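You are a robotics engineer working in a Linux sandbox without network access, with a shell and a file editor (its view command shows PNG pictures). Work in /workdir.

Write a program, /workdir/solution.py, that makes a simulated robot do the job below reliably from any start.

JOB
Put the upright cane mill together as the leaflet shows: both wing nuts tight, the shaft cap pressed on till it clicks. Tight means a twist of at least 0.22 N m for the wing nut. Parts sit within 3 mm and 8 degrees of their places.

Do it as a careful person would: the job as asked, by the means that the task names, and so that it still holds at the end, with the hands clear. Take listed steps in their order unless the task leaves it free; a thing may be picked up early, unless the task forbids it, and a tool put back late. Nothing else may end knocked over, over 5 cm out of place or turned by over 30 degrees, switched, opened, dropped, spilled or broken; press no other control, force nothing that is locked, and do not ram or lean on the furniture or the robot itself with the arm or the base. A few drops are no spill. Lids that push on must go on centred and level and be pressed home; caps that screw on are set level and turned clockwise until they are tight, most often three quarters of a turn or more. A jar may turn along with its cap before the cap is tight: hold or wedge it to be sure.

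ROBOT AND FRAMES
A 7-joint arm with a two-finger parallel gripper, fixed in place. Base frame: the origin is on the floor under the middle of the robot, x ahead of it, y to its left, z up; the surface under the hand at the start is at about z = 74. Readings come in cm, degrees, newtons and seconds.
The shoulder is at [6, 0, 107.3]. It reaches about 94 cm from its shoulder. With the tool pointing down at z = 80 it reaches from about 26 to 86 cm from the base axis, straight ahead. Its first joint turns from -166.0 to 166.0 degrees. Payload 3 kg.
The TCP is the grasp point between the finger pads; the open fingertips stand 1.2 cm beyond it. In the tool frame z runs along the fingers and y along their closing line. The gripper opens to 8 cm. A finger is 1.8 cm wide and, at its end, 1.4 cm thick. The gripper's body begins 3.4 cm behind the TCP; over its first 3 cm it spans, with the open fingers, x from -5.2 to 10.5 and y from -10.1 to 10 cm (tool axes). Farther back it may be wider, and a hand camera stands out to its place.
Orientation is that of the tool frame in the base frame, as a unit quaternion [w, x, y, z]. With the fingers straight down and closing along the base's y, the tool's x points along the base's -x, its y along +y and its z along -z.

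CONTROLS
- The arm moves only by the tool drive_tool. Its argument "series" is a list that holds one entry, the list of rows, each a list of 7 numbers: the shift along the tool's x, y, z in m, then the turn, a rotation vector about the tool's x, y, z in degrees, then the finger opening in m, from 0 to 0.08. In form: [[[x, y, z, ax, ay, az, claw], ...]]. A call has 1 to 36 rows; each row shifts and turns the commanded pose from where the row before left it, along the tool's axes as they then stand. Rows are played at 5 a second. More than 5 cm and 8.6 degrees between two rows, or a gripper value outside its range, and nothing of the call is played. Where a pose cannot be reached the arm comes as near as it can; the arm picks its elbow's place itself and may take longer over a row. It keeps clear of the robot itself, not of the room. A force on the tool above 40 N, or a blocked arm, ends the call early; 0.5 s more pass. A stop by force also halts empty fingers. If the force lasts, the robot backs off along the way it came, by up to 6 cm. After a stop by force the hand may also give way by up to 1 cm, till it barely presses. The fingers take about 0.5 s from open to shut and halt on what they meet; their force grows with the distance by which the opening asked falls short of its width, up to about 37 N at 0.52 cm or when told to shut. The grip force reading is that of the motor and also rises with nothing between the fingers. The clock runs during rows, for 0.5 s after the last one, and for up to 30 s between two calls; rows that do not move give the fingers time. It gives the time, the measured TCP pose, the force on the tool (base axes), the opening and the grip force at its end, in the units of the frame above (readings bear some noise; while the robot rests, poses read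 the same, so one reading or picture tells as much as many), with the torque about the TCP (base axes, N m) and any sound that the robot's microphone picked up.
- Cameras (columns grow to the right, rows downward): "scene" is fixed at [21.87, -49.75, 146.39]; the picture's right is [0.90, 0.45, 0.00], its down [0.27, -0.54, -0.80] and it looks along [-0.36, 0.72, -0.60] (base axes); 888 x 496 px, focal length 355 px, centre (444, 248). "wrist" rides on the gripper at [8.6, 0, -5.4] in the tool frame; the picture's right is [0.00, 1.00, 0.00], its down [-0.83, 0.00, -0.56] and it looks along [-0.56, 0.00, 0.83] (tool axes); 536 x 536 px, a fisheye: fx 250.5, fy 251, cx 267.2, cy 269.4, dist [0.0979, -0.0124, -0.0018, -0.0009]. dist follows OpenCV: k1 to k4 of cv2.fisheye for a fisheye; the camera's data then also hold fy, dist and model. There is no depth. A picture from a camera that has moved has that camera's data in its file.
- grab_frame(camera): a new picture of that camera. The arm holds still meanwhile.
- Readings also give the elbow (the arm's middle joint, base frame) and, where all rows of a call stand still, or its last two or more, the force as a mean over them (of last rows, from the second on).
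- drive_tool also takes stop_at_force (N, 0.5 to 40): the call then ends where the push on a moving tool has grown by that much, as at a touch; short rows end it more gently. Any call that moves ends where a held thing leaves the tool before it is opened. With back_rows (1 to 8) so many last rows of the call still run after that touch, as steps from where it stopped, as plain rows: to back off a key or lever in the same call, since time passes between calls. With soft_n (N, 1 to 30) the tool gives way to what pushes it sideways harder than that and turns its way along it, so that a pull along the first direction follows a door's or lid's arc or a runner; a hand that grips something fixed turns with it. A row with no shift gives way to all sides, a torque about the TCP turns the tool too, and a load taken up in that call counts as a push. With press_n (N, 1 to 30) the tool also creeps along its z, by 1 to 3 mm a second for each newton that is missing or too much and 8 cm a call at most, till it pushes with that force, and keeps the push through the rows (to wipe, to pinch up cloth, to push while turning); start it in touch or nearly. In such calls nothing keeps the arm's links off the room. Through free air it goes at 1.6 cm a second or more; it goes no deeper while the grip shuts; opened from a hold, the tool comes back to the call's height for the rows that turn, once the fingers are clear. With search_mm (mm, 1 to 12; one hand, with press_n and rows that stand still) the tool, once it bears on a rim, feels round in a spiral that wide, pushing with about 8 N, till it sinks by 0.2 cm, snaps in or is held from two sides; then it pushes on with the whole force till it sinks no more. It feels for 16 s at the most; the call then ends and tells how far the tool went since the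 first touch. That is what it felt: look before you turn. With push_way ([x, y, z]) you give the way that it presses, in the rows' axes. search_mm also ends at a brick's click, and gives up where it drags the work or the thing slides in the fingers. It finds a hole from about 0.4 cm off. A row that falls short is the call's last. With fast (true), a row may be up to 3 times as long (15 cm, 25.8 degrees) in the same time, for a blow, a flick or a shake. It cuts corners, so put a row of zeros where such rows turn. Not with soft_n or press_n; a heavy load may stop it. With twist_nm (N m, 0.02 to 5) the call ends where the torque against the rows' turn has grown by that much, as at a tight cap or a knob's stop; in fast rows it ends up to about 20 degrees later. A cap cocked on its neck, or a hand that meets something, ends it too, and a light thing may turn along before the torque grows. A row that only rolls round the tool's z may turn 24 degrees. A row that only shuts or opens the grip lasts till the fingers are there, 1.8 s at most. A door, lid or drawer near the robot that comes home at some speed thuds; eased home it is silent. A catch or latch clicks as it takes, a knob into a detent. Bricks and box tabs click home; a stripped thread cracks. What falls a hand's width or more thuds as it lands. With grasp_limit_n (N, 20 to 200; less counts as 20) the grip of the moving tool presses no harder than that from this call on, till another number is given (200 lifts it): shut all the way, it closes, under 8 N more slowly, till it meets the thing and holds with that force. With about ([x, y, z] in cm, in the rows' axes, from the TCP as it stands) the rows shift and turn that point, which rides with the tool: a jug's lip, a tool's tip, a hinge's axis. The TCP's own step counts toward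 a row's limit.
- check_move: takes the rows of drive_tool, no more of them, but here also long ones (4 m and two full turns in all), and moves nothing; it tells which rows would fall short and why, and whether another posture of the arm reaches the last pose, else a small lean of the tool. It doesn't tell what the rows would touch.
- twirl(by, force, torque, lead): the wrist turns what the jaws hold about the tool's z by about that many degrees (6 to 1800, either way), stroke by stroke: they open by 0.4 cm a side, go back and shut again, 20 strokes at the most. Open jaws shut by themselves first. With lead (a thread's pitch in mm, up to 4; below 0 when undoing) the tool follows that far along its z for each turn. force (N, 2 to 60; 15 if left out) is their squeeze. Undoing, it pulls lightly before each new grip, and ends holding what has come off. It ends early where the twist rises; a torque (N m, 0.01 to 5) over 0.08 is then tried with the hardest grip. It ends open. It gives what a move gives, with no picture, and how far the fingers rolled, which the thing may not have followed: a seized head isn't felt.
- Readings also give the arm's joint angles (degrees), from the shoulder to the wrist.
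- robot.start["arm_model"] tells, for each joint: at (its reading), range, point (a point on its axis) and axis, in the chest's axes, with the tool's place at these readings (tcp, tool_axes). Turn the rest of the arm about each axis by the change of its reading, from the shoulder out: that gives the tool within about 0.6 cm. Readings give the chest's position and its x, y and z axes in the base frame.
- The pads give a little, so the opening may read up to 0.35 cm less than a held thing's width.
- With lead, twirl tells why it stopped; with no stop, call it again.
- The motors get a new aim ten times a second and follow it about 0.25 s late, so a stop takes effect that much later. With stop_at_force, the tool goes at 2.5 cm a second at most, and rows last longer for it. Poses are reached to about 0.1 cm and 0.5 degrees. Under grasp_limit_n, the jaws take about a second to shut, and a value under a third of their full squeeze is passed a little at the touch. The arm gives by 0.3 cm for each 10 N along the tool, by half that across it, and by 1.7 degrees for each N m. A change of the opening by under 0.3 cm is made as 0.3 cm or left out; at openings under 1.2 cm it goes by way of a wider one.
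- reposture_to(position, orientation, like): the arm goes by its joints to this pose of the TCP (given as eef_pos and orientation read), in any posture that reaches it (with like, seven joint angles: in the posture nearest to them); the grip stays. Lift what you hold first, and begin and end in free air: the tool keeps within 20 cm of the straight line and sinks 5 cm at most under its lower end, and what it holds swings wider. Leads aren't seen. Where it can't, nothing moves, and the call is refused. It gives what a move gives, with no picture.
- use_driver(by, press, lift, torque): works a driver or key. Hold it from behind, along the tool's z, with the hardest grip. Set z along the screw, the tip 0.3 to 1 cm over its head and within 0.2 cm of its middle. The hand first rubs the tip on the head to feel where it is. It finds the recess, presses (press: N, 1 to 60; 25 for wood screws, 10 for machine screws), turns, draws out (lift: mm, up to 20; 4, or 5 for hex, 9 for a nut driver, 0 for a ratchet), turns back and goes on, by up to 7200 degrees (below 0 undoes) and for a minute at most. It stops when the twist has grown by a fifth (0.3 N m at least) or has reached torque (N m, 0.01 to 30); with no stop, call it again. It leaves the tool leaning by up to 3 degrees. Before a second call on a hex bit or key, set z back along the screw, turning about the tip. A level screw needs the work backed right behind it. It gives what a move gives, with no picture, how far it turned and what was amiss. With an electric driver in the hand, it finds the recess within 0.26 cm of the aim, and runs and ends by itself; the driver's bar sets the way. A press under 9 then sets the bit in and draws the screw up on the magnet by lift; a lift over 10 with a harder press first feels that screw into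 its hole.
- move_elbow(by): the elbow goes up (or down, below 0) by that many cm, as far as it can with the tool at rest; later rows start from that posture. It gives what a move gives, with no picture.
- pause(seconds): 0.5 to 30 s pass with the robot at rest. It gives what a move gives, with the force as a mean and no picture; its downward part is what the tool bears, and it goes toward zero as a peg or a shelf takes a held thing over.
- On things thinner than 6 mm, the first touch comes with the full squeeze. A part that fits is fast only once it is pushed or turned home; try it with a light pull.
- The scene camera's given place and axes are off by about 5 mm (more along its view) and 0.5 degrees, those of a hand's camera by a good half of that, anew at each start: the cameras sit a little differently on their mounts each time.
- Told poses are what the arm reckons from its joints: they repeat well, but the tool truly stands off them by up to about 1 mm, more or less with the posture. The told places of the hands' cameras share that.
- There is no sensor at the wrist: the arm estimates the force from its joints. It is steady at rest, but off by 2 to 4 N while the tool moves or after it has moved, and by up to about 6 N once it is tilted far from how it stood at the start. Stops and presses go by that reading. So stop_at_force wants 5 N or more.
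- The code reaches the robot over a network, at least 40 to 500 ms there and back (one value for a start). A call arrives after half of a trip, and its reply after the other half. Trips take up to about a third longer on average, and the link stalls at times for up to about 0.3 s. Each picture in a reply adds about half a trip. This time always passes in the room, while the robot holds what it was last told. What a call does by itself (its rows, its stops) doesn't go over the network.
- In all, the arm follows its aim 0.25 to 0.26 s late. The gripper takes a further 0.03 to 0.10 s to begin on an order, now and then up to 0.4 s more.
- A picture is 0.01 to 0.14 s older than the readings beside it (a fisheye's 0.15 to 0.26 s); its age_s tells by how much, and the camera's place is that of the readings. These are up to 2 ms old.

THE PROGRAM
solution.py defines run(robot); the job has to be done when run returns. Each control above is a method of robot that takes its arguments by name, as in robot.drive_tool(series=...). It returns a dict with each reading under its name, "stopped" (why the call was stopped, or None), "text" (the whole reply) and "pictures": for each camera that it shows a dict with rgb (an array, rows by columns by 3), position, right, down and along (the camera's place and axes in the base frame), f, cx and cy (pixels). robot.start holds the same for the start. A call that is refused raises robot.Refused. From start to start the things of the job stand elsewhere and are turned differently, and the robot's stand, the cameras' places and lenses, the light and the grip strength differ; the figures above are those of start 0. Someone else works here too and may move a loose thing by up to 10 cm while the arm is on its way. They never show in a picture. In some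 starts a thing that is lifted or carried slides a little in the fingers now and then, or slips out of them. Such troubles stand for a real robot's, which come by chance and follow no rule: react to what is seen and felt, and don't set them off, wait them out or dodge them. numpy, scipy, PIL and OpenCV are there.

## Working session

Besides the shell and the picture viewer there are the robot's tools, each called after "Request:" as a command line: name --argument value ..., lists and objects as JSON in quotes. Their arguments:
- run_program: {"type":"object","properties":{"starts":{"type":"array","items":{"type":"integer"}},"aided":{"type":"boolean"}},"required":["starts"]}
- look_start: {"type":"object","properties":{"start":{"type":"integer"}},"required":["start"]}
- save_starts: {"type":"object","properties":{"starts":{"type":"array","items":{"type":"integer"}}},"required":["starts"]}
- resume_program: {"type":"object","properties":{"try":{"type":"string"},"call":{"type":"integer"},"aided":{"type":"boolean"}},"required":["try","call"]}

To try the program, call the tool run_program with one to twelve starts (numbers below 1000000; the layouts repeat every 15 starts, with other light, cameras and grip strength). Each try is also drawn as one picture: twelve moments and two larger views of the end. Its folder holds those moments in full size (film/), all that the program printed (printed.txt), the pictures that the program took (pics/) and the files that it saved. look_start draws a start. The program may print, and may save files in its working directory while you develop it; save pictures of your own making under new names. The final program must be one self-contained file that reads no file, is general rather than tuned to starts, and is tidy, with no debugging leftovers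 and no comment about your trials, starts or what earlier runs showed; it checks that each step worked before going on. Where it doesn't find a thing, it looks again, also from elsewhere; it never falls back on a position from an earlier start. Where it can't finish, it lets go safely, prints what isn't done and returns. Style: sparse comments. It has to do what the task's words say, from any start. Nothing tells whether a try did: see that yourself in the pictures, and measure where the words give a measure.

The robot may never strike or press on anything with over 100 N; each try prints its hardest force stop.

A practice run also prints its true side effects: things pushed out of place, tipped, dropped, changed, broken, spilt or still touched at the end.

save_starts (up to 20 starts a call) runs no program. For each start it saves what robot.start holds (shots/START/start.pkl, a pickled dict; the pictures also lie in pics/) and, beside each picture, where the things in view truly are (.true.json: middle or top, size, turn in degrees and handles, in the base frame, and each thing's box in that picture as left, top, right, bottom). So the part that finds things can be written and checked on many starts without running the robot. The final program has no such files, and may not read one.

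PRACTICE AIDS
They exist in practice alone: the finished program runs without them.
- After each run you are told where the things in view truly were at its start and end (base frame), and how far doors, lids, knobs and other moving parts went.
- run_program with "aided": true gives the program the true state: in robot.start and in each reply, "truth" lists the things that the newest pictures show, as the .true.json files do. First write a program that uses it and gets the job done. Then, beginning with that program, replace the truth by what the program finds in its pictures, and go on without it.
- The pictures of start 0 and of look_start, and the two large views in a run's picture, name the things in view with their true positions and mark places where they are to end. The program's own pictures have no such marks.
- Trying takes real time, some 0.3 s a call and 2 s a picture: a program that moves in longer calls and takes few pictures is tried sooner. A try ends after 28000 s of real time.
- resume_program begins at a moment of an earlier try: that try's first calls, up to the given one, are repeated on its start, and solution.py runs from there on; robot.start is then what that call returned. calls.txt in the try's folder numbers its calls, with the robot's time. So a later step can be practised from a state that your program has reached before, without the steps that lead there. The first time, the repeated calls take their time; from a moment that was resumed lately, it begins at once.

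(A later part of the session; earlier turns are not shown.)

```bash
cd /workdir && cat src/j_look.py src/h_world.py
```

```text
# ---------------------------------------------------------------- looking round

def green_bearing(view, shoulder):
    """The bearing of the dark green parts as seen from the shoulder, or None."""
    red, green, blue = cv2.GaussianBlur(view.rgb, (0, 0), 1).transpose(2, 0, 1) + 4.0
    mask = ndimage.binary_opening((green > 1.4 * red) & (green > 1.12 * blue) & (green < 130), iterations=2)
    points = view.on_level(np.argwhere(mask)[:, ::-1], TABLE + 3) - shoulder
    points = points[np.hypot(points[:, 0], points[:, 1]) < 85]
    return heading(np.median(points, 0)) if len(points) > 300 else None


class Surveyor:
    """Moves the hand through free air and keeps the picture of the work place up to date."""

    def __init__(self, robot, arm):
        self.robot, self.arm, self.kin = robot, arm, arm.kin
        self.world = World(self.kin)
        self.held = self.grip = self.width = self.taken_from = self.aimed = self.bearing = None

    def travel(self, T, joints=None, claw=None):
        arm = self.arm
        joints = (self.kin.solve(T[None]) if joints is None else self.kin.inverse([T], joints))[0][0]
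        load = self.held and (self.held.shape, self.grip)
        obstacles, widest = self.world.obstacles(self.held), max(arm.opening, claw or 0)
        path = route(self.kin, obstacles, (arm.tool, arm.joints), (T, joints), widest, load)
        clear = 0
        while claw is not None and clear < len(path) - 1 and min(obstacles.room(path[clear], widest, True)) < 0.6:
            clear += 1
        if clear and not arm.follow(path[:clear + 1], rest=0) or not arm.follow(path[clear:], claw=claw):
            raise Trouble(f'stopped on the way: {arm.stopped}')
        self.note(f'    travel {arm.joints.round()} for {joints.round()} off {gap(arm.tool, T):.2f} {angle_between(T, arm.tool):.1f} {(arm.stopped or "")[:50]}')
        if abs(arm.joints[2]) > abs(joints[2]) + 35:
            arm.raise_elbow()
            self.note(f'    elbow {arm.joints.round()} off {gap(arm.tool, T):.2f} {angle_between(T, arm.tool):.1f} {(arm.stopped or "")[:50]}')
        if gap(arm.tool, T) > 1.3 or angle_between(T, arm.tool) > 5:
            raise Trouble('the arm fell short of its goal')

    def look_from(self, offset, reach, height=34.0):
        bearing = self.bearing + offset
        self.travel(shift(*self.kin.shoulder[:2], TABLE + height) @ rz(bearing) @ shift(reach, 0, 0) @ TOOL_DOWN, claw=8)
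        return self.arm.look()

    def sweep(self):
        stations = [(offset, 68 if offset % 30 == 0 else 50) for offset in range(-45, 46, 15)]
        if wrap(heading(self.arm.tool[:3, 3] - self.kin.shoulder) - self.bearing) > 0:
            stations.reverse()
        return [self.look_from(*station) for station in stations]

    def find_bearing(self):
        pictures = self.robot.start['pictures']
        for view in (View(pictures['wrist'], self.arm), View(pictures['scene'])):
            found = green_bearing(view, self.kin.shoulder)
            if found is not None:
                return found
        self.bearing = heading(self.arm.tool[:3, 3] - self.kin.shoulder)
        for offset in (0, 50, -50):
            found = green_bearing(self.look_from(offset, 50), self.kin.shoulder)
            if found is not None:
                return found
        raise Trouble('the mill is not in sight')

    def inspect(self, point, count=2, lowest=15):
        """Close pictures of a point from different sides."""
        poses = np.array([shift(*point[:2], TABLE + height) @ rz(yaw) @ shift(-back, 0, 0) @ ry(-pitch) @ TOOL_DOWN
                          for yaw in range(0, 360, 30) for back, pitch in ((0, 0), (7, 0), (13, 15))
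                          for height in (max(point[2] - TABLE + 10, lowest), lowest + 6, lowest + 12)])
        stances = Stances(self.kin, self.world.obstacles(), poses, np.full(len(poses), 8.0), spare=2.0)
        eyes = (poses @ self.arm.mount)[:, :3, 3]
        targets = point + ring(1.0, 6, 0.5)
        hidden = [np.any([shape.hides(apply(inv(T), targets), apply(inv(T), eye)) for shape, T in self.world.shapes()
                          if 0 < shape.distance(apply(inv(T), point[None]))[0] - 0.3 < 20] or [targets[:, 0] > np.inf], 0).mean()
                  for eye in eyes]
        costs, views = np.linalg.norm(eyes - point, axis=1) / 8 + 3 * np.array(hidden), []
        for _ in range(count):
            turning = np.abs(stances.angles[stances.index] - self.arm.joints).max(1) / 150
            i, cost = cheapest(costs + turning, (stances, np.arange(len(poses))))
            if np.isfinite(cost):
                self.travel(poses[i], stances.joints(i), claw=8)
                views.append(self.arm.look())
                costs += 3 * ramp(unit(eyes - point) @ unit(eyes[i] - point), 0.6, 1)
        return views

    def scan(self, views, around=None, radius=15.0, skip=()):
        cells, allowed = self.world.cells, self.world.on_table
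        for point in skip:
            allowed = allowed & (np.linalg.norm((cells - point)[..., :2], axis=-1) > 3)
        if around is not None:
            near = np.linalg.norm((cells - around)[..., :2], axis=-1) < radius
            box = ndimage.find_objects(near.astype(int))[0] if near.any() else np.s_[:, :]
            cells, allowed = cells[box], (allowed & near)[box]
        scan = Scan(views, cells, allowed)
        for thing in self.world.things:
            if around is None or thing.shape.distance(apply(inv(thing.pose), around)) < radius + 15:
                scan.add(thing.kind, thing.pose)
        return scan

    def take_stock(self):
        world, arm = self.world, self.arm
        self.bearing = self.find_bearing()
        views = self.sweep()
        arm.average_mount()
        arm.tone = table_tone(views)
        grid = np.mgrid[18:98:CELL, -75:75:CELL, 0:1].transpose(1, 2, 3, 0)[:, :, 0]
        world.cells = apply(shift(*self.kin.shoulder[:2], TABLE) @ rz(self.bearing), grid)
        world.on_table = np.linalg.norm(grid, axis=-1) < 95
        top = self.scan(views).table_outline()
        world.on_table = Solid(np.vstack([top - 9 * UP, top + 9 * UP])).distance(world.cells) < 0
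        world.things = self.scan(views).search(['frame'])
        if not world.things:
            raise Trouble('the frame of the mill is not in sight')
        fitted = [[FRAME, world.frame]]
        calibrate(arm, views, fitted, fingers=False)
        find_pads(arm, views)
        calibrate(arm, views, fitted, reaches=(4, 3, 2, 1.5, 1.5))
        world.things[0].pose = fitted[0][1]
        self.list_parts(views)
        self.recalibrate(views)
        self.check_parts(views)
        views += self.inspect(apply(world.frame, UP * BOSS_Z), 2)
        self.recalibrate(views)
        self.refit_parts(views)

    def take_stock_anew(self):
        views = self.sweep()
        self.list_parts(views)
        self.check_parts(views)
        self.refit_parts(views)

    def list_parts(self, views):
        world = self.world
        world.things = world.mill()
        scan = self.scan(views)
        for kinds in world.groups_off_mill():
            world.things += scan.search(kinds, RACK_Z if kinds == ['crank'] else 0.0)

    def check_parts(self, views):
        inspected = []
        for kinds in sorted(self.world.groups_off_mill(), key=lambda kinds: kinds[0] not in ROLLERS):
            self.make_sure(kinds, views, inspected)

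    def refit_parts(self, views):
        world, lengths = self.world, {}
        for thing in world.loose():
            blockers = world.blockers(thing.core, thing)
            for doubt in (0.2,) if thing.sure or thing.kind not in ROLLERS else (0.8, 0.4):
                refit(thing, best_views(views, thing.core, blockers, 4 if thing.sure else 7), blockers, doubt)
            if thing.kind in ROLLERS:
                lengths[thing] = longness(thing.pose, best_views(views, thing.core, blockers, 7), blockers)
        for roller, kind in zip(sorted(lengths, key=lengths.get, reverse=True), sorted(roller.kind for roller in lengths)):
            roller.kind = kind

    def recalibrate(self, views):
        things = [thing for thing in self.world.things
                  if thing.kind == 'frame' or thing.kind in ('bush', 'plate', 'short') and thing.sure]
        fitted = [[thing.shape, thing.pose] for thing in things]
        calibrate(self.arm, views, fitted, reaches=(4, 3, 2, 1.5))
        for thing, (_, T) in zip(things, fitted):
            thing.pose = T

    def make_sure(self, kinds, views, inspected):
        """Looks closer at doubtful finds, and from elsewhere for missing ones."""
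        world = self.world
        elsewhere = [world.frame @ [x, y, 1.0, 1] for x, y in ((-6, 9), (6, -9), (6, 9), (-6, -9), (-25, 0), (25, 0))]
        for _ in range(4):
            group = [thing for thing in world.things if thing.kind in kinds and thing not in world.mill()]
            doubts = [thing.core for thing in group if not thing.sure
                      and all(np.linalg.norm(thing.core - point) > 3 for point in inspected)]
            if not doubts and len(group) == len(kinds):
                return
            for point in doubts or [elsewhere.pop(0)[:3] for _ in range(min(2, len(elsewhere)))]:
                views += self.inspect(point, 3 if kinds[0] in ROLLERS else 2)
                inspected.append(point)
            world.things = [thing for thing in world.things if thing not in group]
            world.things += self.scan(views).search(kinds, RACK_Z if kinds == ['crank'] else 0.0)

    def colour_at(self, thing, view):
        """How much of the thing's colour a picture shows in its place, or None if that is hidden."""
        points = apply(thing.pose, probes(thing.kind)[0])
        seen = view.sees(points, self.world.blockers(thing.core, thing))
        if seen.mean() > 0.3:
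            return view.sample(view.project(points[seen]), colours(view)[LOOKS[thing.kind].colours[0]]).mean() / 255

    def seems_gone(self, thing, view):
        colour = self.colour_at(thing, view)
        return colour is not None and colour < 0.25 and edge_share(
            thing.shape, thing.pose, [view], self.world.blockers(thing.core, thing)) < 0.25

    def find_again(self, thing, point):
        """Looks for a thing that has been moved or has fallen, first near a point and then all over the table."""
        world, rejected = self.world, []
        self.note(f'looking for the {thing.kind} near {point.round(1)}')
        if thing in world.things:
            world.things.remove(thing)
        point = np.array([*point[:2], TABLE])
        views = self.inspect(point, 2, lowest=26)
        for radius in (16.0, 32.0, 200.0):
            if radius > 100:
                views += self.sweep()
            for _ in range(3):
                best = self.likeliest(thing.kind, views, point, radius, [other.core for other in rejected])
                self.note(f'  {radius} {best and (best.core.round(1), round(tilt_of(best.pose)), f"{best.score:.2f} {best.share:.2f}")}')
                if best is None:
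                    break
                best = self.look_closer(best, views)
                self.note(f'  close {(best.core.round(1), round(tilt_of(best.pose)), f"{best.score:.2f} {best.share:.2f}")} view {getattr(views[-1], "n", 0)}')
                if best.score + best.share > (1.22 if thing.kind == 'nut' else 1.45):
                    return self.take_for(thing, best, views)
                rejected.append(best)
        best = best_of(other for other in rejected if other.share > 0.28 and other.score > 0.85)
        if best is None:
            raise Trouble(f'a {thing.kind} is nowhere in sight')
        return self.take_for(thing, best, views)

    def take_for(self, thing, find, views):
        thing.pose, thing.score, thing.seated = find.pose, find.score, False
        blockers = self.world.blockers(thing.core)
        refit(thing, best_views(views, thing.core, blockers), blockers, 0.2)
        self.world.things.append(thing)
        return views

    def look_closer(self, find, views):
        """Adds close pictures of a find and gives the best account of it."""
        world, kind = self.world, find.kind
        world.things.append(find)
        try:
            views += self.inspect(find.core, 3 if world.on_mill(find) else 2)
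        finally:
            world.things.remove(find)
        best, scan = self.likeliest(kind, views, find.core, 6.0, [], False), self.scan(views, find.core, 6.0)
        if best is None or best.score + best.share < 2.0:
            others = [scan.polish(kind, find.pose), scan.anyhow(kind, (best or find).core)]
            self.note(f'    {[t and (t.core.round(1), round(tilt_of(t.pose)), f"{t.score:.2f} {t.share:.2f}") for t in [best] + others]}')
            for other in others:
                other.score -= 0.1
            best = best_of([best, *others])
        return best

    def likeliest(self, kind, views, point, radius, skip, aloft=True):
        """The best find on the table, on the rack or on the mill, or None."""
        world, found = self.world, []
        floors = [(0.0, None), (RACK_Z, 'rack'), (TRAY_Z, 'frame')]
        floors += [(POST_Z + 1.4, 'plate')] * any(thing.kind == 'plate' and thing.seated for thing in world.things)
        for floor, base in floors:
            scan = self.scan(views, point, radius, skip)
            for thing in world.things:
                if thing.kind == base:
                    scan.allowed = scan.allowed & (thing.shape.distance(apply(inv(thing.pose), scan.cells + UP * (floor - 0.1))) < 0.3)
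            if not floor:
                found += [scan.on_axis(kind, world.seat_goals(seat)[0][0], seat.entry) for seat in world.open_seats()
                          if seat.kind == kind and np.linalg.norm((world.seat_goals(seat)[0][0][:3, 3] - point)[:2]) < radius]
            if base == 'frame' and aloft and scan.allowed.any():
                spot = scan.aloft(kind, np.arange(TRAY_Z + 0.5, 25, 0.8))
                found += [] if spot is None else [scan.anyhow(kind, spot)]
            if scan.allowed.any():
                found += scan.search([kind], floor)
        return best_of(thing for thing in found if thing.score > 0.7 and all(np.linalg.norm(thing.core - at) > 1 for at in skip))

    def review(self, point, views):
        """After a fall, looks whether the parts round about are still in their places."""
        for thing in self.world.around(point, radius=25.0):
            if thing.kind not in FIXTURES and all(self.seems_gone(thing, view) for view in
                                                  best_views(views, thing.core, self.world.blockers(thing.core, thing), 2)):
                self.find_again(thing, thing.core)

    def note(self, text):
        pass


# ---------------------------------------------------------------- the work place

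Seat = collections.namedtuple('Seat', 'kind x z turns entry base')
Move = collections.namedtuple('Move', 'grasp goal goals from_joints to_joints cost')
SIDES, MESH = (-PITCH, PITCH), 60 / TEETH
STEPS = [[Seat('bush', x, 4.2, ROUND, 1.4, 'frame') for x in (0, *SIDES)],
         [Seat('long', 0, 4.4, range(0, 360, 60), 2.0, 'bush')],
         [Seat('short', x, 4.4, np.arange(MESH, 360, 60), 5.9, 'bush') for x in SIDES],
         [Seat('gear', 0, 12.4, (0, 180), 9.4, 'long')],
         [Seat('gear', x, 12.4, (MESH + 60, MESH + 240), 5.3, 'short') for x in SIDES],
         [Seat('plate', 0, POST_Z, (0, 180), 6.9, 'frame')],
         [Seat('bush', x, POST_Z, ROUND, 2.8 if x else 6.9, 'plate') for x in (0, *SIDES)],
         [Seat('nut', x, 16.95, ROUND, 0.95, 'frame') for x in (POST_X, -POST_X)],
         [Seat('crank', 0, 17.0, (0,), 4.7, 'long')],
         [Seat('cap', 0, 20.45, ROUND, 1.2, 'long')]]
SEATS = [seat for step in STEPS for seat in step]
GROUPS = [['rack'], ['leaflet'], ['crank'], ['plate'], ['gear'] * 3, ['bush'] * 6, ['cap'], ['long', 'short', 'short'], ['nut'] * 2]


def last_seat(thing):
    return [seat for seat in SEATS if seat.kind == thing.kind][-1]


@functools.lru_cache(None)
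def padded(kind):
    """A standing roller topples at a touch, so the hand keeps clear of a stouter shape."""
    shape = Shape(grain=0.5)
    for solid in SHAPES[kind].solids:
        shape.body(solid.corners + 0.4 * unit(solid.corners * [1, 1, 0]))
    return shape


def tilt_axis(thing):
    axis = np.cross(UP, thing.pose[:3, 2])
    return unit(axis if np.linalg.norm(axis) > 1e-3 else thing.pose[:3, 0])


def tipped(thing, tilt, axis=None):
    """The thing turned the shortest way to that tilt, on the floor z = 0 with its core over the origin."""
    T = spin((tilt_axis(thing) if axis is None else axis) * (tilt - tilt_of(thing.pose))) @ thing.pose
    T = shift(-apply(T, LOOKS[thing.kind].core)) @ T
    return raised(T, -apply(T, thing.shape.corners)[:, 2].min())


class World:
    """The things on the table and the plans to move them. A goal is a pair of a pose and its cost."""

    def __init__(self, kin):
        self.kin, self.things = kin, []
        self.cells = self.on_table = None

    @property
    def frame(self):
        return self.things[0].pose

    def loose(self, kind=None):
        return [thing for thing in self.things if not thing.seated and thing.kind not in FIXTURES and kind in (None, thing.kind)]

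    def mill(self):
        """The frame and all that is on it."""
        return self.things[:1] + [thing for thing in self.things[1:] if thing.seated or self.on_mill(thing)]

    def groups_off_mill(self):
        taken = collections.Counter(thing.kind for thing in self.mill())
        return list(filter(None, (list((collections.Counter(kinds) - taken).elements()) for kinds in GROUPS)))

    def shapes(self, *without):
        return [(thing.shape, thing.pose) for thing in self.things if thing not in without]

    def around(self, point, *without, radius=22.0):
        return [thing for thing in self.things if thing not in without
                and thing.shape.distance(apply(inv(thing.pose), point)) < radius]

    def blockers(self, point, *without):
        return [(thing.shape, thing.pose) for thing in self.around(point, *without, radius=14.0)]

    def obstacles(self, *without):
        return Obstacles([(padded(thing.kind) if thing.kind in ROLLERS and not thing.seated and tilt_of(thing.pose) < 30
                           else thing.shape, thing.pose) for thing in self.things if thing not in without], TABLE)

    def on_table_top(self, thing):
        return apply(thing.pose, thing.shape.corners)[:, 2].min() < TABLE + 0.6

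    def on_mill(self, thing):
        x, y, _ = apply(inv(self.frame), thing.core)
        return abs(x) < 15 and abs(y) < 7 and not self.on_table_top(thing)

    def seated_in(self, seat):
        place = self.frame @ shift(seat.x, 0, seat.z)
        return next((thing for thing in self.things if thing.seated and thing.kind == seat.kind and gap(thing.pose, place) < 1.2), None)

    def done(self, seat):
        thing = self.seated_in(seat)
        return thing is not None and (thing.tight or seat.kind != 'nut')

    def open_seats(self):
        """The empty seats of the step in hand."""
        return next(filter(None, ([seat for seat in step if not self.done(seat)] for step in STEPS)), [])

    def seat_goals(self, seat, turns=None):
        return [(self.frame @ shift(seat.x, 0, seat.z) @ rz(turn), 0.0) for turn in (seat.turns if turns is None else turns)]

    def inner_cells(self, margin, stride=1):
        inner = ndimage.distance_transform_edt(np.pad(self.on_table, 1))[1:-1, 1:-1] * CELL > margin
        return self.cells[::stride, ::stride][inner[::stride, ::stride]]

    def spare_spots(self, thing, count):
        """Roomy places on the table and their costs."""
        taken = np.vstack([apply(T, shape.points) for shape, T in self.shapes(thing)])
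        spots = self.inner_cells(8, 5)
        reach = np.linalg.norm((spots - self.kin.shoulder)[:, :2], axis=1)
        room = cKDTree(taken[:, :2]).query(spots[:, :2])[0]
        costs = np.maximum(0, 13 - room) / 4 + np.maximum(0, np.abs(reach - 58) - 8) / 8 + np.linalg.norm(spots - thing.core, axis=1) / 60
        costs[room < min(np.linalg.norm(thing.shape.points - LOOKS[thing.kind].core, axis=1).max(), 4) + 2.5] = np.inf
        found = []
        while len(found) < count and np.isfinite(costs.min()):
            found.append((spots[costs.argmin()], costs.min()))
            costs[np.linalg.norm(spots - found[-1][0], axis=1) < 8] = np.inf
        return found

    def spare_places(self, thing, tilt, count):
        """Pairs of a pose on the table for tipped(thing, tilt) and its cost."""
        obstacles, rest = self.obstacles(thing), tipped(thing, tilt)
        places = [(shift(spot) @ rz(turn), cost) for spot, cost in self.spare_spots(thing, count) for turn in range(0, 360, 30)]
        return [(T, cost) for T, cost in places if obstacles.near(T).gap_to(thing.shape, T @ rest) > 1.5]

    def later(self, seat):
        """The work place as it will be when the turn of a seat has come."""
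        world = copy.copy(self)
        world.things = list(self.things)
        for other in SEATS[:SEATS.index(seat)]:
            if not self.seated_in(other):
                ghost = Thing(other.kind, self.seat_goals(other)[0][0])
                ghost.seated = True
                world.things = [thing for thing in world.things if thing.seated or thing.kind != other.kind or other.kind == seat.kind]
                world.things.append(ghost)
        return world

    def plan(self, thing, goals, grasps=None, without=(), held=False):
        """The cheapest way to take a thing to one of the goals, or None."""
        if not goals:
            return None
        own, usable, costs = Obstacles([(thing.shape, np.eye(4))], -np.inf), [], []
        for grasp in grasps_for(thing) if grasps is None else grasps:
            if held or (thing.pose @ grasp.tool)[2, 2] < -0.5 and (goals[0][0] @ grasp.tool)[2, 2] < 0:
                room = min(own.room(shift(T[2, :3] * height) @ grasp.tool, 8)[0]
                           for T in (thing.pose, goals[0][0]) for height in (0, 3, 6))
                if held or np.isfinite(tightness(room + 0.5, np.inf)):
                    usable.append(grasp)
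                    failed = sum(gap(T, thing.pose @ grasp.tool) < 1.5 and angle_between(T, thing.pose @ grasp.tool) < 25
                                 for T in thing.failures)
                    costs.append(0 if held else grasp.cost + tightness(room + 0.5, np.inf) + 1.5 * failed ** 2)
        if not usable:
            return None
        obstacles = self.obstacles(thing, *without)
        which, where = np.indices((len(usable), len(goals))).reshape(2, -1)
        picks = Stances(self.kin, obstacles, [thing.pose @ grasp.tool for grasp in usable], [grasp.opening for grasp in usable])
        if not held:
            keep = np.isfinite(picks.costs[which])
            if keep.sum() > 9000:
                keep = np.isin(which, handiest(np.array(costs), picks, 3000 // len(goals)))
            which, where = which[keep], where[keep]
            if not keep.any():
                return None
        places = Stances(self.kin, obstacles, [goals[k][0] @ usable[g].tool for g, k in zip(which, where)],
                         [usable[g].width + RELEASE for g in which])
        legs = [(places, np.arange(len(which)))] if held else [(picks, which), (places, np.arange(len(which)))]
        i, cost = cheapest(np.array(costs)[which] + np.array([cost for _, cost in goals])[where], *legs)
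        if np.isfinite(cost):
            return Move(usable[which[i]], goals[where[i]][0], goals, picks.joints(which[i]), places.joints(i), cost)

    def sits_in(self, thing, seat):
        return tilt_of(thing.pose) < 5 and gap(thing.pose, self.seat_goals(seat)[0][0]) < 0.5

    def to_seat(self, thing, seat, without=()):
        goals = self.seat_goals(seat, ROUND if thing.lying else None)
        if self.sits_in(thing, seat):
            goals = [min(goals, key=lambda goal: angle_between(goal[0], thing.pose))]
        if not thing.lying or thing.kind in ROLLERS:
            return self.plan(thing, goals, without=without)

    def onward_cost(self, thing, pose, seat):
        move = self.later(seat).to_seat(Thing(thing.kind, pose), seat, (thing,))
        return move.cost if move else np.inf

    def fetcher(self, thing, seat):
        """A planner that takes a thing to a spare place from where it can go on to its seat."""
        tilt = tilt_of(thing.pose) if thing.kind == 'nut' else 90 * thing.lying
        places, known = [], {}
        for T, cost in self.spare_places(thing, tilt, 2):
            key = (T if tilt or thing.kind in ('plate', 'crank') else T[:, 3]).tobytes()
            if key not in known:
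                known[key] = self.onward_cost(thing, T @ tipped(thing, tilt), seat)
            if np.isfinite(known[key]):
                places.append((T, cost + known[key]))

        def planner():
            rest = tipped(thing, tilt)
            return self.plan(thing, [(T @ rest, cost) for T, cost in places], rough_grasps(thing))
        return planner

    def righter(self, thing):
        """A planner that turns a fallen thing a quarter turn toward upright; the crank goes back on its rest."""
        places = self.spare_places(thing, 90, 2)

        def planner():
            over = tilt_of(thing.pose) > 135
            if thing.kind == 'crank':
                goals = [(T @ resting('crank', 0, 9.9), cost + 3) for T, cost in places] + [(thing.first_pose, 0.0)]
                return self.plan(thing, goals, pivots(thing, thing.pose[:3, 0]))
            leans = (0, 5) if over and thing.kind == 'gear' else (0, 8, 15)
            moves = [self.plan(thing, [(T @ tipped(thing, 90 * over + lean, axis), cost + lean / 12)
                                       for lean in leans for T, cost in places], pivots(thing, axis))
                     for axis in (ring(1, 8) if tilt_of(thing.pose) > 179 else [tilt_axis(thing)])]
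            return min(filter(None, moves), key=lambda move: move.cost, default=None)
        return planner

    def righting_cost(self, thing, pose):
        ghost, world = copy.copy(thing), copy.copy(self)
        ghost.pose, world.things = pose, [other for other in self.things if other is not thing]
        move = world.righter(ghost)()
        return min(move.cost, 12) / 2 if move else 8

    def rescuer(self, thing):
        """A planner that takes a thing however it can and lays it on a spare place, much as it lay."""
        tilt = tilt_of(thing.pose)
        usual = min((abs(group[0][0]) for group in LOOKS[thing.kind].rests[:4] if len(group) == 1), key=lambda rest: abs(rest - tilt))
        places = self.spare_places(thing, usual, 2)
        if thing.fallen:
            places = [(T, cost + self.righting_cost(thing, T @ tipped(thing, usual))) for T, cost in places[::2]]
        return lambda: self.plan(thing, [(raised(T @ tipped(thing, lean), height), cost + abs(lean - usual) / 20 + 2 * height)
                                         for lean in (usual, tilt) for T, cost in places for height in (0, 0.6)], snatches(thing))

    def put_away(self, thing, grip, width):
        """The cheapest way to put the held thing on the table, if need be from a little above it."""
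        tilts = (0, 90) if thing.kind in ROLLERS else (0, tilt_of(thing.pose))
        goals = [(raised(T @ tipped(thing, tilt), height), cost + k + 3 * height) for k, tilt in enumerate(tilts)
                 for T, cost in self.spare_places(thing, tilt, 3) for height in (0, 0.4, 1.0)]
        return self.plan(thing, goals, [Grasp(inv(grip), width, width + RELEASE, 0, True)], held=True)

    def can_take(self, thing, pose, without=()):
        """The cost of taking a thing up if it lay at that pose."""
        ghost = Thing(thing.kind, pose)
        move = self.plan(ghost, [(pose, 0.0)], rough_grasps(ghost), (thing, *without))
        return move.cost if move else np.inf

    def dragger(self, thing):
        """A planner that slides a thing over the table to where it has more room."""
        others, slides = self.obstacles(thing).near(thing.pose), []
        taken, points = cKDTree(others.points[:, :2]), apply(thing.pose, thing.shape.points)
        middle = points[np.linalg.norm(points - thing.core, axis=1) < 3.5]
        inner, tight = cKDTree(self.inner_cells(3.5)[:, :2]), min(others.gap_to(thing.shape, thing.pose), 0.3)
        for way in ring(1, 16):
            for slide in np.arange(1, 11)[:, None] * way:
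                core = thing.core + slide
                if others.gap_to(thing.shape, shift(slide) @ thing.pose) < tight - 0.05 or inner.query(core[:2])[0] > CELL:
                    break
                room, reach = taken.query((middle + slide)[:, :2])[0].min(), np.linalg.norm((core - self.kin.shoulder)[:2])
                slides.append((slide, max(0, 6 - room) + np.linalg.norm(slide) / 6 + max(0, reach - 75) / 3))
        chosen = []
        for slide, cost in sorted(slides, key=lambda slide: slide[1]):
            if len(chosen) < 8 and all(np.linalg.norm(slide - other) > 1.9 for other, _ in chosen):
                chosen.append((slide, cost + min(6, self.can_take(thing, shift(slide) @ thing.pose) / 2)))

        def planner():
            goals = [(shift(slide) @ thing.pose, cost) for slide, cost in chosen]
            while move := self.plan(thing, goals, presses(thing)):
                if all(min(others.room(between(thing.pose, move.goal, t) @ move.grasp.tool, 0)) > 0 for t in (0.25, 0.5, 0.75)):
                    return move
                goals = [goal for goal in goals if goal[0] is not move.goal]
        return planner
```

```bash
cd /workdir && cat src/k_job.py src/z_run.py
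```

```text
# ---------------------------------------------------------------- moving the parts

class Handler(Surveyor):
    """Takes parts up and puts them down."""

    def approach(self, thing, planner):
        """Hovers over a thing until the pictures agree with the plan for it, and gives that plan."""
        arm, views, trusted = self.arm, [], set()
        for _ in range(7):
            move = planner()
            if move is None:
                raise Trouble(f'there is no way to get at the {thing.kind}')
            self.aimed, opening = thing.pose @ move.grasp.tool, move.grasp.opening or 6.0
            hover, joints = self.hover(self.aimed, move.from_joints, opening)
            if views and gap(arm.tool, hover) < 1.0 and angle_between(arm.tool, hover) < 8:
                return move, views
            self.travel(hover, joints, opening)
            views = views[-1:] + [arm.look()]
            missing = self.keep_track(thing, views, trusted)
            if missing:
                before, views = missing.core, []
                self.find_again(missing, before)
                if np.linalg.norm(missing.core - before) < 0.5:
                    trusted.add(missing)
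        raise Trouble(f'the {thing.kind} does not hold still in the pictures')

    def hover(self, T, joints, opening):
        """The lowest pose over T that leaves some room."""
        obstacles = self.world.obstacles().near(T)
        rungs = ladder(self.kin, T, joints, T[2, 3] + 19)
        return next((rung for rung in rungs[1:] if min(obstacles.room(rung[0], opening)) > 0.9), rungs[-1])

    def keep_track(self, thing, views, trusted):
        """Fits a thing anew. Gives it or a neighbour if that is not where it was."""
        world, before = self.world, thing.pose
        share = refit(thing, views, world.blockers(thing.core, thing))
        colour = self.colour_at(thing, views[-1]) or 0.0
        self.note(f'  seen {thing.kind} moved {(thing.pose - before)[:3, 3]} turn {rotvec(thing.pose @ inv(before))} share {share:.2f} colour {colour:.2f}')
        if share + colour < 0.75:
            thing.pose = before
            if thing not in trusted:
                return thing
        return next((other for other in world.around(thing.core, thing, *trusted)
                     if other in world.loose() and self.seems_gone(other, views[-1])), None)

    def reach(self, thing, planner):
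        """Brings the open fingers round a thing in the way that the planner likes best, and gives that plan."""
        arm, world = self.arm, self.world
        move, views = self.approach(thing, planner)
        self.note(f'  plan cost {move.cost:.1f} tilt {180 - tilt_of(thing.pose @ move.grasp.tool):.0f}>{180 - tilt_of(move.goal @ move.grasp.tool):.0f} {move.from_joints.round()}')
        hover, grasp = arm.tool, move.grasp
        T = thing.pose @ grasp.tool
        arm.line(raised(T, max(hover[2, 3] - T[2, 3] - 0.5, 1.2)), 2, claw=grasp.opening)
        self.gently(raised(T, 1.2), rest=1)
        view = arm.look()
        turning = 0.3 if LOOKS[thing.kind].period and thing.kind not in ROLLERS else 0
        lean = 0 if thing.level else 0.2
        seen, _ = fit(thing.shape, thing.pose, views + [view], (0.5, 0.5, lean, lean, lean, turning), (4, 3, 2, 1.5),
                      world.blockers(thing.core, thing), pivot=LOOKS[thing.kind].core)
        self.note(f'  close {(seen - thing.pose)[:3, 3]} {rotvec(seen @ inv(thing.pose))} {_:.2f} view {getattr(view, "n", 0)}')
        if self.seems_gone(thing, view):
            raise Trouble(f'the {thing.kind} is no longer there')
        thing.pose = seen
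        arm.settle(raised(seen @ grasp.tool, 1.2), 0.05)
        wing_on_table = thing.kind == 'nut' and 90 < tilt_of(seen) < 105 and not grasp.rough
        self.gently(raised(seen @ grasp.tool, -0.1 * wing_on_table))
        return move

    def pick(self, thing, planner, height=2.5):
        arm, move = self.arm, self.reach(thing, planner)
        grasp = move.grasp
        arm.grip(0)
        off = inv(arm.tool) @ thing.pose @ grasp.tool
        self.note(f'  grip {arm.opening} for {grasp.width:.2f} off {off[:3, 3]}')
        if not max(grasp.width - (1.1 if grasp.rough else 0.45), 0.5) <= arm.opening <= grasp.width + 0.45:
            arm.grip(grasp.opening)
            raise Trouble(f'the fingers missed the {thing.kind}')
        self.grip = shift(0, -off[1, 3], 0) @ inv(arm.tool) @ thing.pose
        self.held, self.width, self.taken_from = thing, arm.opening, thing.pose
        thing.seated = False
        self.lift(height)
        return move

    def lift(self, height):
        arm, T = self.arm, raised(self.arm.tool, height)
        for _ in range(3):
            free = arm.line(T, 1.5, stop_at_force=25)
            self.check_hold()
            if free:
                return
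            if arm.force[2] < -25:
                break
        self.release()
        raise Trouble('the part is stuck')

    def drag(self, thing, planner):
        """Slides a thing along the table under the shut fingertips."""
        arm, (move, _) = self.arm, self.approach(thing, planner)
        T, way = thing.pose @ move.grasp.tool, (move.goal - thing.pose)[:3, 3]
        arm.line(raised(T, arm.tool[2, 3] - T[2, 3]), 2, claw=0, rest=3)
        self.gently(raised(T, 0.8))
        arm.settle(raised(T, 0.8), 0.05)
        pressing = dict(press_n=20 if thing.kind == 'plate' else 9, push_way=self.downward())
        self.descend(raised(T, -0.2), 6, stride=0.4)
        arm.play([arm.tool] * 5, **pressing)
        self.note(f'  pressed {(arm.tool - T)[:3, 3]} F {arm.force} way {way} tilt {180 - tilt_of(T):.0f}')
        count = int(np.linalg.norm(way) / 0.4)
        arm.play([shift(way * (k + 1) / count) @ arm.tool for k in range(count)], **pressing)
        self.note(f'  dragged {(arm.tool - T)[:3, 3]} F {arm.force} {arm.stopped}')
        self.rise(4)
        before, thing.drags = thing.core, thing.drags + 1
        self.find_again(thing, before + way / 2)
        if np.linalg.norm(thing.core - before) < 0.5 * np.linalg.norm(way):
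            raise Trouble(f'the {thing.kind} did not come along')

    def downward(self):
        return [float(x) for x in -self.arm.tool[2, :3]]

    def descend(self, T, force, **options):
        """Goes down to a pose; a stop by force counts as a touch only if it comes again at once."""
        for _ in range(4):
            before = self.arm.tool
            if self.arm.line(T, stop_at_force=force, **options) or before[2, 3] - self.arm.tool[2, 3] < 0.12:
                break
            self.check_hold()

    def gently(self, T, **options):
        self.descend(T, 9, stride=1.5, **options)
        if self.arm.tool[2, 3] - T[2, 3] > 0.3:
            raise Trouble('the hand met something on its way down')

    def rise(self, height):
        arm = self.arm
        arm.follow([T for T, _ in ladder(self.kin, arm.tool, arm.joints, arm.tool[2, 3] + height + 2.9)], stride=2.0)

    def check_hold(self):
        if self.held:
            self.held.pose = self.arm.tool @ self.grip
            if self.arm.opening < 0.5 * self.width:
                raise Trouble(f'the {self.held.kind} slipped out')

    def weigh_up(self, view):
        """Measures how the held thing sits in the fingers; tells whether it has slid."""
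        thing, tool = self.held, view.tool
        blockers = self.world.blockers(tool[:3, 3], thing)
        options = dict(blockers=blockers, axes=tool, pivot=inv(self.grip)[:3, 3])
        freedom = (0.4, 0.1, 0.2, 0.05, 0.5, 0.3 if LOOKS[thing.kind].period else 0.02)
        T, share = fit(thing.shape, tool @ self.grip, [view], freedom, **options)
        first = share  # dev
        for swing in (0, -12, 12, -24, 24, -36) if thing.kind in ROLLERS + ('nut',) else (0,):
            if not swing or share < 0.48:
                slid = align(thing.shape, tool @ ry(swing) @ self.grip, [view], (0.35, 0.03, 0.35, 1, 10, 2), **options)
                slid, other = fit(thing.shape, slid, [view], freedom, (3, 2, 1.5), **options)
                if other > share + 0.06:
                    T, share = slid, other
        change, self.grip = inv(tool) @ T @ inv(self.grip), inv(tool) @ T
        self.note(f'  in hand {change[:3, 3]} {rotvec(change)} {first:.2f}/{share:.2f} w {self.arm.opening} view {getattr(view, "n", 0)}')
        if thing.kind in ROLLERS and share < 0.3:
            raise Trouble('the pictures do not show how the roller is held')
        return np.linalg.norm(change[:3, 3]) > 0.3 or np.linalg.norm(rotvec(change)) > 4

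    def carry(self, move, height):
        """Brings the held thing to that height over a goal; gives the plan as it then stands and a picture."""
        arm, thing = self.arm, self.held
        for _ in range(4):
            T = raised(move.goal, height) @ inv(self.grip)
            if gap(arm.tool, T) < 3 and angle_between(arm.tool, T) < 15:
                arm.line(T, 1.5, rest=1)
            else:
                self.travel(T, move.to_joints)
            self.check_hold()
            view = arm.look()
            if not self.weigh_up(view):
                return move, view
            self.check_hold()
            grasp = move.grasp._replace(tool=inv(self.grip))
            goals = [(T, cost + angle_between(T, move.goal) / 20) for T, cost in move.goals]
            move = self.world.plan(thing, goals, [grasp], held=True)
            if move is None:
                break
        raise Trouble(f'the {thing.kind} has slid too far in the fingers')

    def lower(self, goal, force=8, extra=0.1):
        """Lowers the held thing to a pose or till it meets something, and tells how high over the pose it is."""
        self.descend(raised(goal, -extra) @ inv(self.grip), force, stride=0.6)
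        self.check_hold()
        self.note(f'  lowered {(self.held.pose - goal)[:3, 3]} F {self.arm.force} {(self.arm.stopped or "")[:60]}')
        return self.held.pose[2, 3] - goal[2, 3]

    def release(self):
        arm, thing = self.arm, self.held
        arm.grip(min(8.0, self.width + RELEASE + 0.1))
        self.held = None
        self.rise(max(apply(thing.pose, thing.shape.corners)[:, 2].max() + 2 - arm.tool[2, 3], 3))

    def put_down(self, move):
        thing = self.held
        if thing.kind in ROLLERS + ('crank',) and not move.grasp.rough:
            move, _ = self.carry(move, 2.0)
        else:
            self.travel(raised(move.goal, 2.0) @ inv(self.grip), move.to_joints)
        self.lower(move.goal, 7, 0.1)
        thing.pose = shift(*(thing.pose - move.goal)[:2, 3], 0) @ move.goal
        self.release()
        if move.grasp.rough or thing.kind == 'nut':
            self.find_again(thing, thing.core)

    def fetch(self, thing, planner):
        self.put_down(self.pick(thing, planner))

    def recover(self, doubtful=None):
        """Frees the hand after a step that went wrong."""
        arm, thing = self.arm, self.held
        if thing is None:
            self.rise(6)
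            if doubtful in self.world.loose():
                self.find_again(doubtful, doubtful.core)
        elif arm.opening < 0.5 * self.width:
            self.held, point = None, arm.tool[:3, 3]
            self.note(f'  lost view {getattr(arm.look(), "n", 0)}')
            self.review(point, self.find_again(thing, point))
        else:
            thing.pose = self.taken_from
            move = self.world.put_away(thing, self.grip, self.width)
            if move is None:
                raise Trouble(f'there is no place to put the {thing.kind} down')
            self.put_down(move)


# ---------------------------------------------------------------- the job

NUT_TIGHT_Z, NUT_GRIP_Z, NUT_LEAD, NUT_TWIST = 16.2, 18.6, 0.125, 0.75
NAMES = {'long': 'long roller', 'short': 'short roller', 'nut': 'wing nut', 'cap': 'shaft cap'}


class Job(Handler):
    def aim(self, seat, goal, view):
        """The goal as this picture shows it, going by the part that takes the held one or else by the frame."""
        world = self.world
        bases = [thing for thing in world.things if thing.kind == seat.base and thing.seated]
        for base in sorted(bases, key=lambda thing: gap(thing.pose, goal))[:1] + world.things[:1]:
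            blockers = world.blockers(goal[:3, 3], base, self.held) + [(self.held.shape, view.tool @ self.grip)]
            local = apply(inv(base.pose), goal[:3, 3])
            T, share = fit(base.shape, base.pose, [view], (0.3, 0.3, 0.08, 0, 0, 0.03), (4, 3, 2, 1.5), blockers, pivot=local)
            if share > 0.2:
                spot = apply(T, [np.copysign(seat.x, local[0]) if base.kind in ('frame', 'plate') else 0, 0, 0])
                self.note(f'  aim {base.kind} {(spot - goal[:3, 3])[:2]} dz {T[2, 3] - base.pose[2, 3]:.2f} share {share:.2f}')
                return shift(*(spot - goal[:3, 3])[:2], 0) @ goal
        return goal

    def feel_in(self, force):
        arm = self.arm
        arm.play([arm.tool] * 2, press_n=force, search_mm=4, push_way=self.downward())
        self.note('  felt: ' + ' | '.join(line for line in arm.text.split('\n') if 'search' in line or 'touch' in line)[:300])
        self.check_hold()

    def lift_off(self, seat, goal):
        height = goal[2, 3] + seat.entry + 1.0 - self.held.pose[2, 3]
        if height > 0 and flat_gap(self.held.pose, goal) < 1.5:
            self.lift(height)

    def turn_in_place(self, goal):
        """Turns the held part on its seat to the goal's turn."""
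        start = self.held.pose
        goal = shift((start - goal)[:3, 3]) @ goal
        self.arm.play([raised(T, 0.1) @ inv(self.grip) for T in self.arm.segment(start, goal, 1, 4)])

    def insert(self, move, seat):
        """Puts the held part on its seat. Where a hexagon does not take, it tries other turns."""
        arm, thing = self.arm, self.held
        force, near_enough = 12 if seat.kind in ('crank', 'cap') else 8, 0.7 if seat.kind in ROLLERS else 0.45
        if self.world.sits_in(thing, seat) and angle_between(thing.pose, move.goal) < 35:
            self.turn_in_place(move.goal)
            goal = shift(*(thing.pose - move.goal)[:2, 3], 0) @ move.goal
            if self.lower(goal, force) < near_enough:
                return goal
        for wiggle in (0, 0, 9, -9, 18, -18, 27, -27) if seat.kind in ('gear', 'crank') else (0, 0, 0, 0):
            self.lift_off(seat, move.goal)
            move, view = self.carry(move, seat.entry + 1.5)
            goal = self.aim(seat, move.goal, view) @ rz(wiggle)
            arm.line(raised(goal, seat.entry + 0.3) @ inv(self.grip), 1)
            arm.settle(raised(goal, seat.entry + 0.3) @ inv(self.grip))
            left = self.lower(goal, force)
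            for _ in range(2):
                if left > 0.3:
                    self.note(f'  stuck view {getattr(arm.look(), "n", 0)}')
                    self.feel_in(force)
                    goal = shift(*(thing.pose - goal)[:2, 3], 0) @ goal
                    before, left = left, self.lower(goal, force)
                    if left > before - 0.3:
                        break
            if wiggle and left < 1.45:
                goal = goal @ rz(-wiggle)
                self.turn_in_place(goal)
                left = self.lower(goal, force)
            if left < near_enough:
                return goal
        self.lift_off(seat, move.goal)
        raise Trouble(f'the {seat.kind} does not go in')

    def press_home(self):
        arm = self.arm
        for force in (16, 22, 30):
            if 'snap' not in arm.heard:
                arm.play([arm.tool] * 8, press_n=force, push_way=self.downward())
                self.note(f'  pressed {force} z {(arm.tool @ self.grip)[2, 3] - TABLE:.2f} F {arm.force} {arm.heard}')
        if 'snap' not in arm.heard:
            raise Trouble('the cap has not clicked')

    def confirm(self, thing):
        """Makes sure that a part has stayed on its seat."""
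        views, blockers = [self.arm.look()], self.world.blockers(thing.core, thing)
        freedom = (0.2, 0.2, 0.03, 0, 0, 0.3 if LOOKS[thing.kind].period else 0)
        T, share = fit(thing.shape, thing.pose, views, freedom, (3, 2, 1.5), blockers)
        self.note(f'  confirm {(T - thing.pose)[:3, 3]} {wrap(yaw_of(T) - yaw_of(thing.pose)):.1f} {share:.2f} {self.arm.heard} view {getattr(views[0], "n", 0)}')
        if share < 0.27:
            T, share = fit(thing.shape, thing.pose, self.inspect(thing.core, 2), freedom, (3, 2, 1.5), blockers)
            self.note(f'  confirm again {(T - thing.pose)[:3, 3]} {wrap(yaw_of(T) - yaw_of(thing.pose)):.1f} {share:.2f}')
        thing.seated = share > 0.22
        if thing.seated:
            thing.pose = T
        else:
            self.review(thing.core, self.find_again(thing, thing.core))

    def mount(self, thing, planner, seat):
        turn_known = not thing.lying
        move = self.pick(thing, planner, 0.1 if self.world.sits_in(thing, seat) else 2.5)
        self.arm.heard = ''
        thing.pose = self.insert(move, seat)
        if thing.kind == 'cap':
            self.press_home()
        self.release()
        self.confirm(thing)
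        if not turn_known or thing.kind in ROLLERS and self.width > (1.7 if thing.kind == 'short' else 1.2):
            thing.seated = False

    def tighten(self, nut):
        """Turns a wing nut by its body, half a turn at a time."""
        arm, world = self.arm, self.world
        poses = np.array([shift(*nut.pose[:2, 3], TABLE + NUT_GRIP_Z) @ rz(yaw_of(nut.pose) + turn) @ TOOL_DOWN for turn in (0, 180)])
        joints, _ = self.kin.solve(poses)
        k = np.argmin(np.abs(joints[:, 6] + 90))
        self.travel(raised(poses[k], 4), joints[k], 5.4)
        view, blockers = arm.look(), world.blockers(nut.core, nut)
        nut.pose = align(nut.shape, nut.pose, [view], (0, 0, 0, 0, 0, 10 + 30 * len(nut.failures)), blockers)
        nut.pose, _ = fit(nut.shape, nut.pose, [view], (0.2, 0.2, 0, 0, 0, 1), blockers=blockers)
        self.note(f'  nut {(nut.pose - poses[k])[:2, 3]} {wrap(yaw_of(nut.pose) - yaw_of(poses[k]), 180):.1f} {_:.2f} j7 {arm.joints[6]} view {getattr(view, "n", 0)}')
        turn = wrap(yaw_of(nut.pose) - yaw_of(poses[k]), 180)
        T = shift(*(nut.pose - poses[k])[:2, 3], nut.pose[2, 3] - TABLE - last_seat(nut).z) @ poses[k] @ rz(-turn)
        arm.line(raised(T, 2.5))
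        arm.settle(raised(T, 2.5))
        self.gently(T)
        for _ in range(20):
            arm.settle(T)
            arm.grip(0)
            if not 1.2 < arm.opening < 2.6:
                arm.grip(5.4)
                self.rise(4)
                self.confirm(nut)
                raise Trouble('the fingers missed the wing nut')
            start = arm.tool
            if not arm.roll(max(45 - arm.joints[6], 30), twist_nm=0.6):
                for _ in range(10):
                    if arm.torque[2] < NUT_TWIST and arm.joints[6] < 105 and not arm.roll(6):
                        break
            angle, tight = -wrap(yaw_of(arm.tool) - yaw_of(start) + 150) + 150, arm.torque[2] >= NUT_TWIST
            self.note(f'  stroke {angle:.0f} z {nut.pose[2, 3] - TABLE:.2f} w {arm.opening} M {arm.torque} F {arm.force} {(arm.stopped or "")[:70]}')
            sunk = NUT_LEAD * angle / 360
            nut.pose, T = raised(nut.pose, -sunk) @ rz(-angle), raised(T, -sunk) @ rz(angle)
            arm.grip(5.4)
            if tight:
                break
            if arm.joints[6] > 0:
                arm.roll(-180)
                T = T @ rz(-180)
        self.rise(5)
        nut.tight = tight and nut.pose[2, 3] < TABLE + NUT_TIGHT_Z + 0.15
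        if not nut.tight:
            raise Trouble('a wing nut does not come down tight')

    def ways_to_free(self, thing, seat):
        """The (cost, thing, action, planner) that bring a thing to a better place, in a list that may be empty."""
        world, ways = self.world, []
        means = [(1.5, self.fetch, world.righter if thing.fallen else functools.partial(world.fetcher, seat=seat))]
        if world.on_table_top(thing) and thing.kind not in ROLLERS + ('crank',):
            means.append((10 + 4 * thing.drags, self.drag, world.dragger))
        for extra, action, make_planner in means + [(3 if world.on_mill(thing) else 9 if thing.fallen else 14, self.fetch, world.rescuer)]:
            if all(way[0] > extra for way in ways):
                planner = make_planner(thing)
                move = planner()
                ways += [(extra + move.cost, thing, action, planner)] if move else []
        return ways

    def ways_round(self, thing, seat):
        """Ways to get at a thing that is hard to take: to move it, or to move a neighbour."""
        world, ways = self.world, self.ways_to_free(thing, seat)
        if all(way[0] > 9 for way in ways):
            now = world.can_take(thing, thing.pose)
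            for other in world.around(thing.core, thing, radius=14):
                then = world.can_take(thing, thing.pose, (other,)) if other in world.loose() else np.inf
                if then < now - 1 or other in world.loose() and not ways:
                    ways += [(cost + min(then, 20), *way) for cost, *way in self.ways_to_free(other, last_seat(other))]
        return ways

    def next_action(self, seat):
        """The (cost, thing, action, planner) that brings a seat nearest to being filled, or None."""
        world, options = self.world, []
        things = world.loose(seat.kind)
        things = [thing for thing in things if gap(thing.pose, world.seat_goals(seat)[0][0]) < 1] or things
        for thing in things:
            planner = functools.partial(world.to_seat, thing, seat)
            move = planner()
            if move:
                options.append((move.cost - self.near_mill(thing) - 20 * world.on_mill(thing), thing, functools.partial(self.mount, seat=seat), planner))
        for thing in things:
            if min((option[0] for option in options), default=np.inf) > 5:
                options += self.ways_round(thing, seat)
        return min(options, key=lambda option: option[0], default=None)

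    def near_mill(self, thing):
        return thing.kind not in ROLLERS and FRAME.distance(apply(inv(self.world.frame), thing.core)) < 12

    def attempt(self, thing, action, *planner):
        self.note(f'{getattr(action, "func", action).__name__} {thing.kind} from {thing.core.round(1)}')
        self.aimed = thing.pose
        try:
            return action(thing, *planner)
        except Trouble:
            self.note(f'TROUBLE {__import__("sys").exc_info()[1]} | {self.arm.stopped}')
            thing.failures.append(self.aimed)
        for _ in range(3):
            with contextlib.suppress(Trouble):
                return self.recover(thing if len(thing.failures) > 1 else None)
        raise Trouble('the hand could not be freed')

    def make_room(self):
        """Moves aside the parts that the hand could not get at once the mill stands taller."""
        world = self.world
        for thing in filter(self.near_mill, world.loose()):
            seat = last_seat(thing)
            for _ in range(5):
                cost = world.onward_cost(thing, thing.pose, seat) if thing in world.things else 0
                way = min(self.ways_round(thing, seat), key=lambda way: way[0], default=None) if cost > 5 else None
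                if way is None or way[0] > cost:
                    break
                self.attempt(*way[1:])

    def clear_mill(self):
        """Takes off what has fallen onto the mill, unless it can go straight to an open seat."""
        world = self.world
        for thing in filter(world.on_mill, world.loose()):
            while thing in world.things and world.on_mill(thing) and len(thing.failures) < 6:
                if any(seat.kind == thing.kind and world.to_seat(thing, seat) for seat in world.open_seats()):
                    break
                way = min(self.ways_to_free(thing, last_seat(thing)), key=lambda way: way[0], default=None)
                if way is None:
                    break
                self.attempt(*way[1:])

    def work_on(self, seat):
        world = self.world
        if world.seated_in(seat):
            return self.attempt(world.seated_in(seat), self.tighten)
        if not world.loose(seat.kind):
            self.find_again(Thing(seat.kind, world.frame), world.frame[:3, 3])
        option = self.next_action(seat)
        if option is None:
            raise Trouble(f'no {seat.kind} can be reached')
        self.attempt(*option[1:])

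    def assemble(self):
        for _ in range(2):
            with contextlib.suppress(Trouble):
                return self.fill_seats()
            self.note('TROUBLE starting over')
            self.stand_clear()
            self.take_stock_anew()
        self.fill_seats()

    def fill_seats(self):
        tries = collections.Counter()
        while todo := [k for k, seat in enumerate(SEATS) if not self.world.done(seat)]:
            seat = SEATS[todo[0]]
            tries[todo[0]] += 1
            if tries[todo[0]] > 12:
                raise Trouble(f'a {seat.kind} could not be put in')
            self.clear_mill()
            if tries[todo[0]] == 1 and seat.kind in ('long', 'gear', 'plate') and seat.x == 0:
                self.make_room()
            self.work_on(seat)

    def stand_clear(self):
        """Puts down what is still in the hand and takes the hand away from the mill."""
        for step in (self.recover, self.let_go, lambda: self.rise(10), lambda: self.look_from(0, 40, 42.0)):
            with contextlib.suppress(Trouble):
                step()

    def let_go(self):
        """Lowers the held thing till it rests on something, and opens the fingers."""
        if self.held:
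            self.descend(raised(self.arm.tool, TABLE + 1.5 - self.arm.tool[2, 3]), 8, stride=1.0)
            self.release()

    def left_undone(self):
        if not self.world.things:
            return ['the whole job']
        return [f'{"tightening a" if self.world.seated_in(seat) else "putting in a"} {NAMES.get(seat.kind, seat.kind)}'
                for seat in SEATS if not self.world.done(seat)]


def run(robot):
    cv2.setNumThreads(1)
    job = Job(robot, Arm(robot, robot.start))
    try:
        job.take_stock()
        job.assemble()
    except Exception as trouble:
        print(f'Stopped: {trouble}')
    job.stand_clear()
    undone = job.left_undone()
    print('Not done: ' + ', '.join(undone) if undone else 'The mill is assembled.')
```

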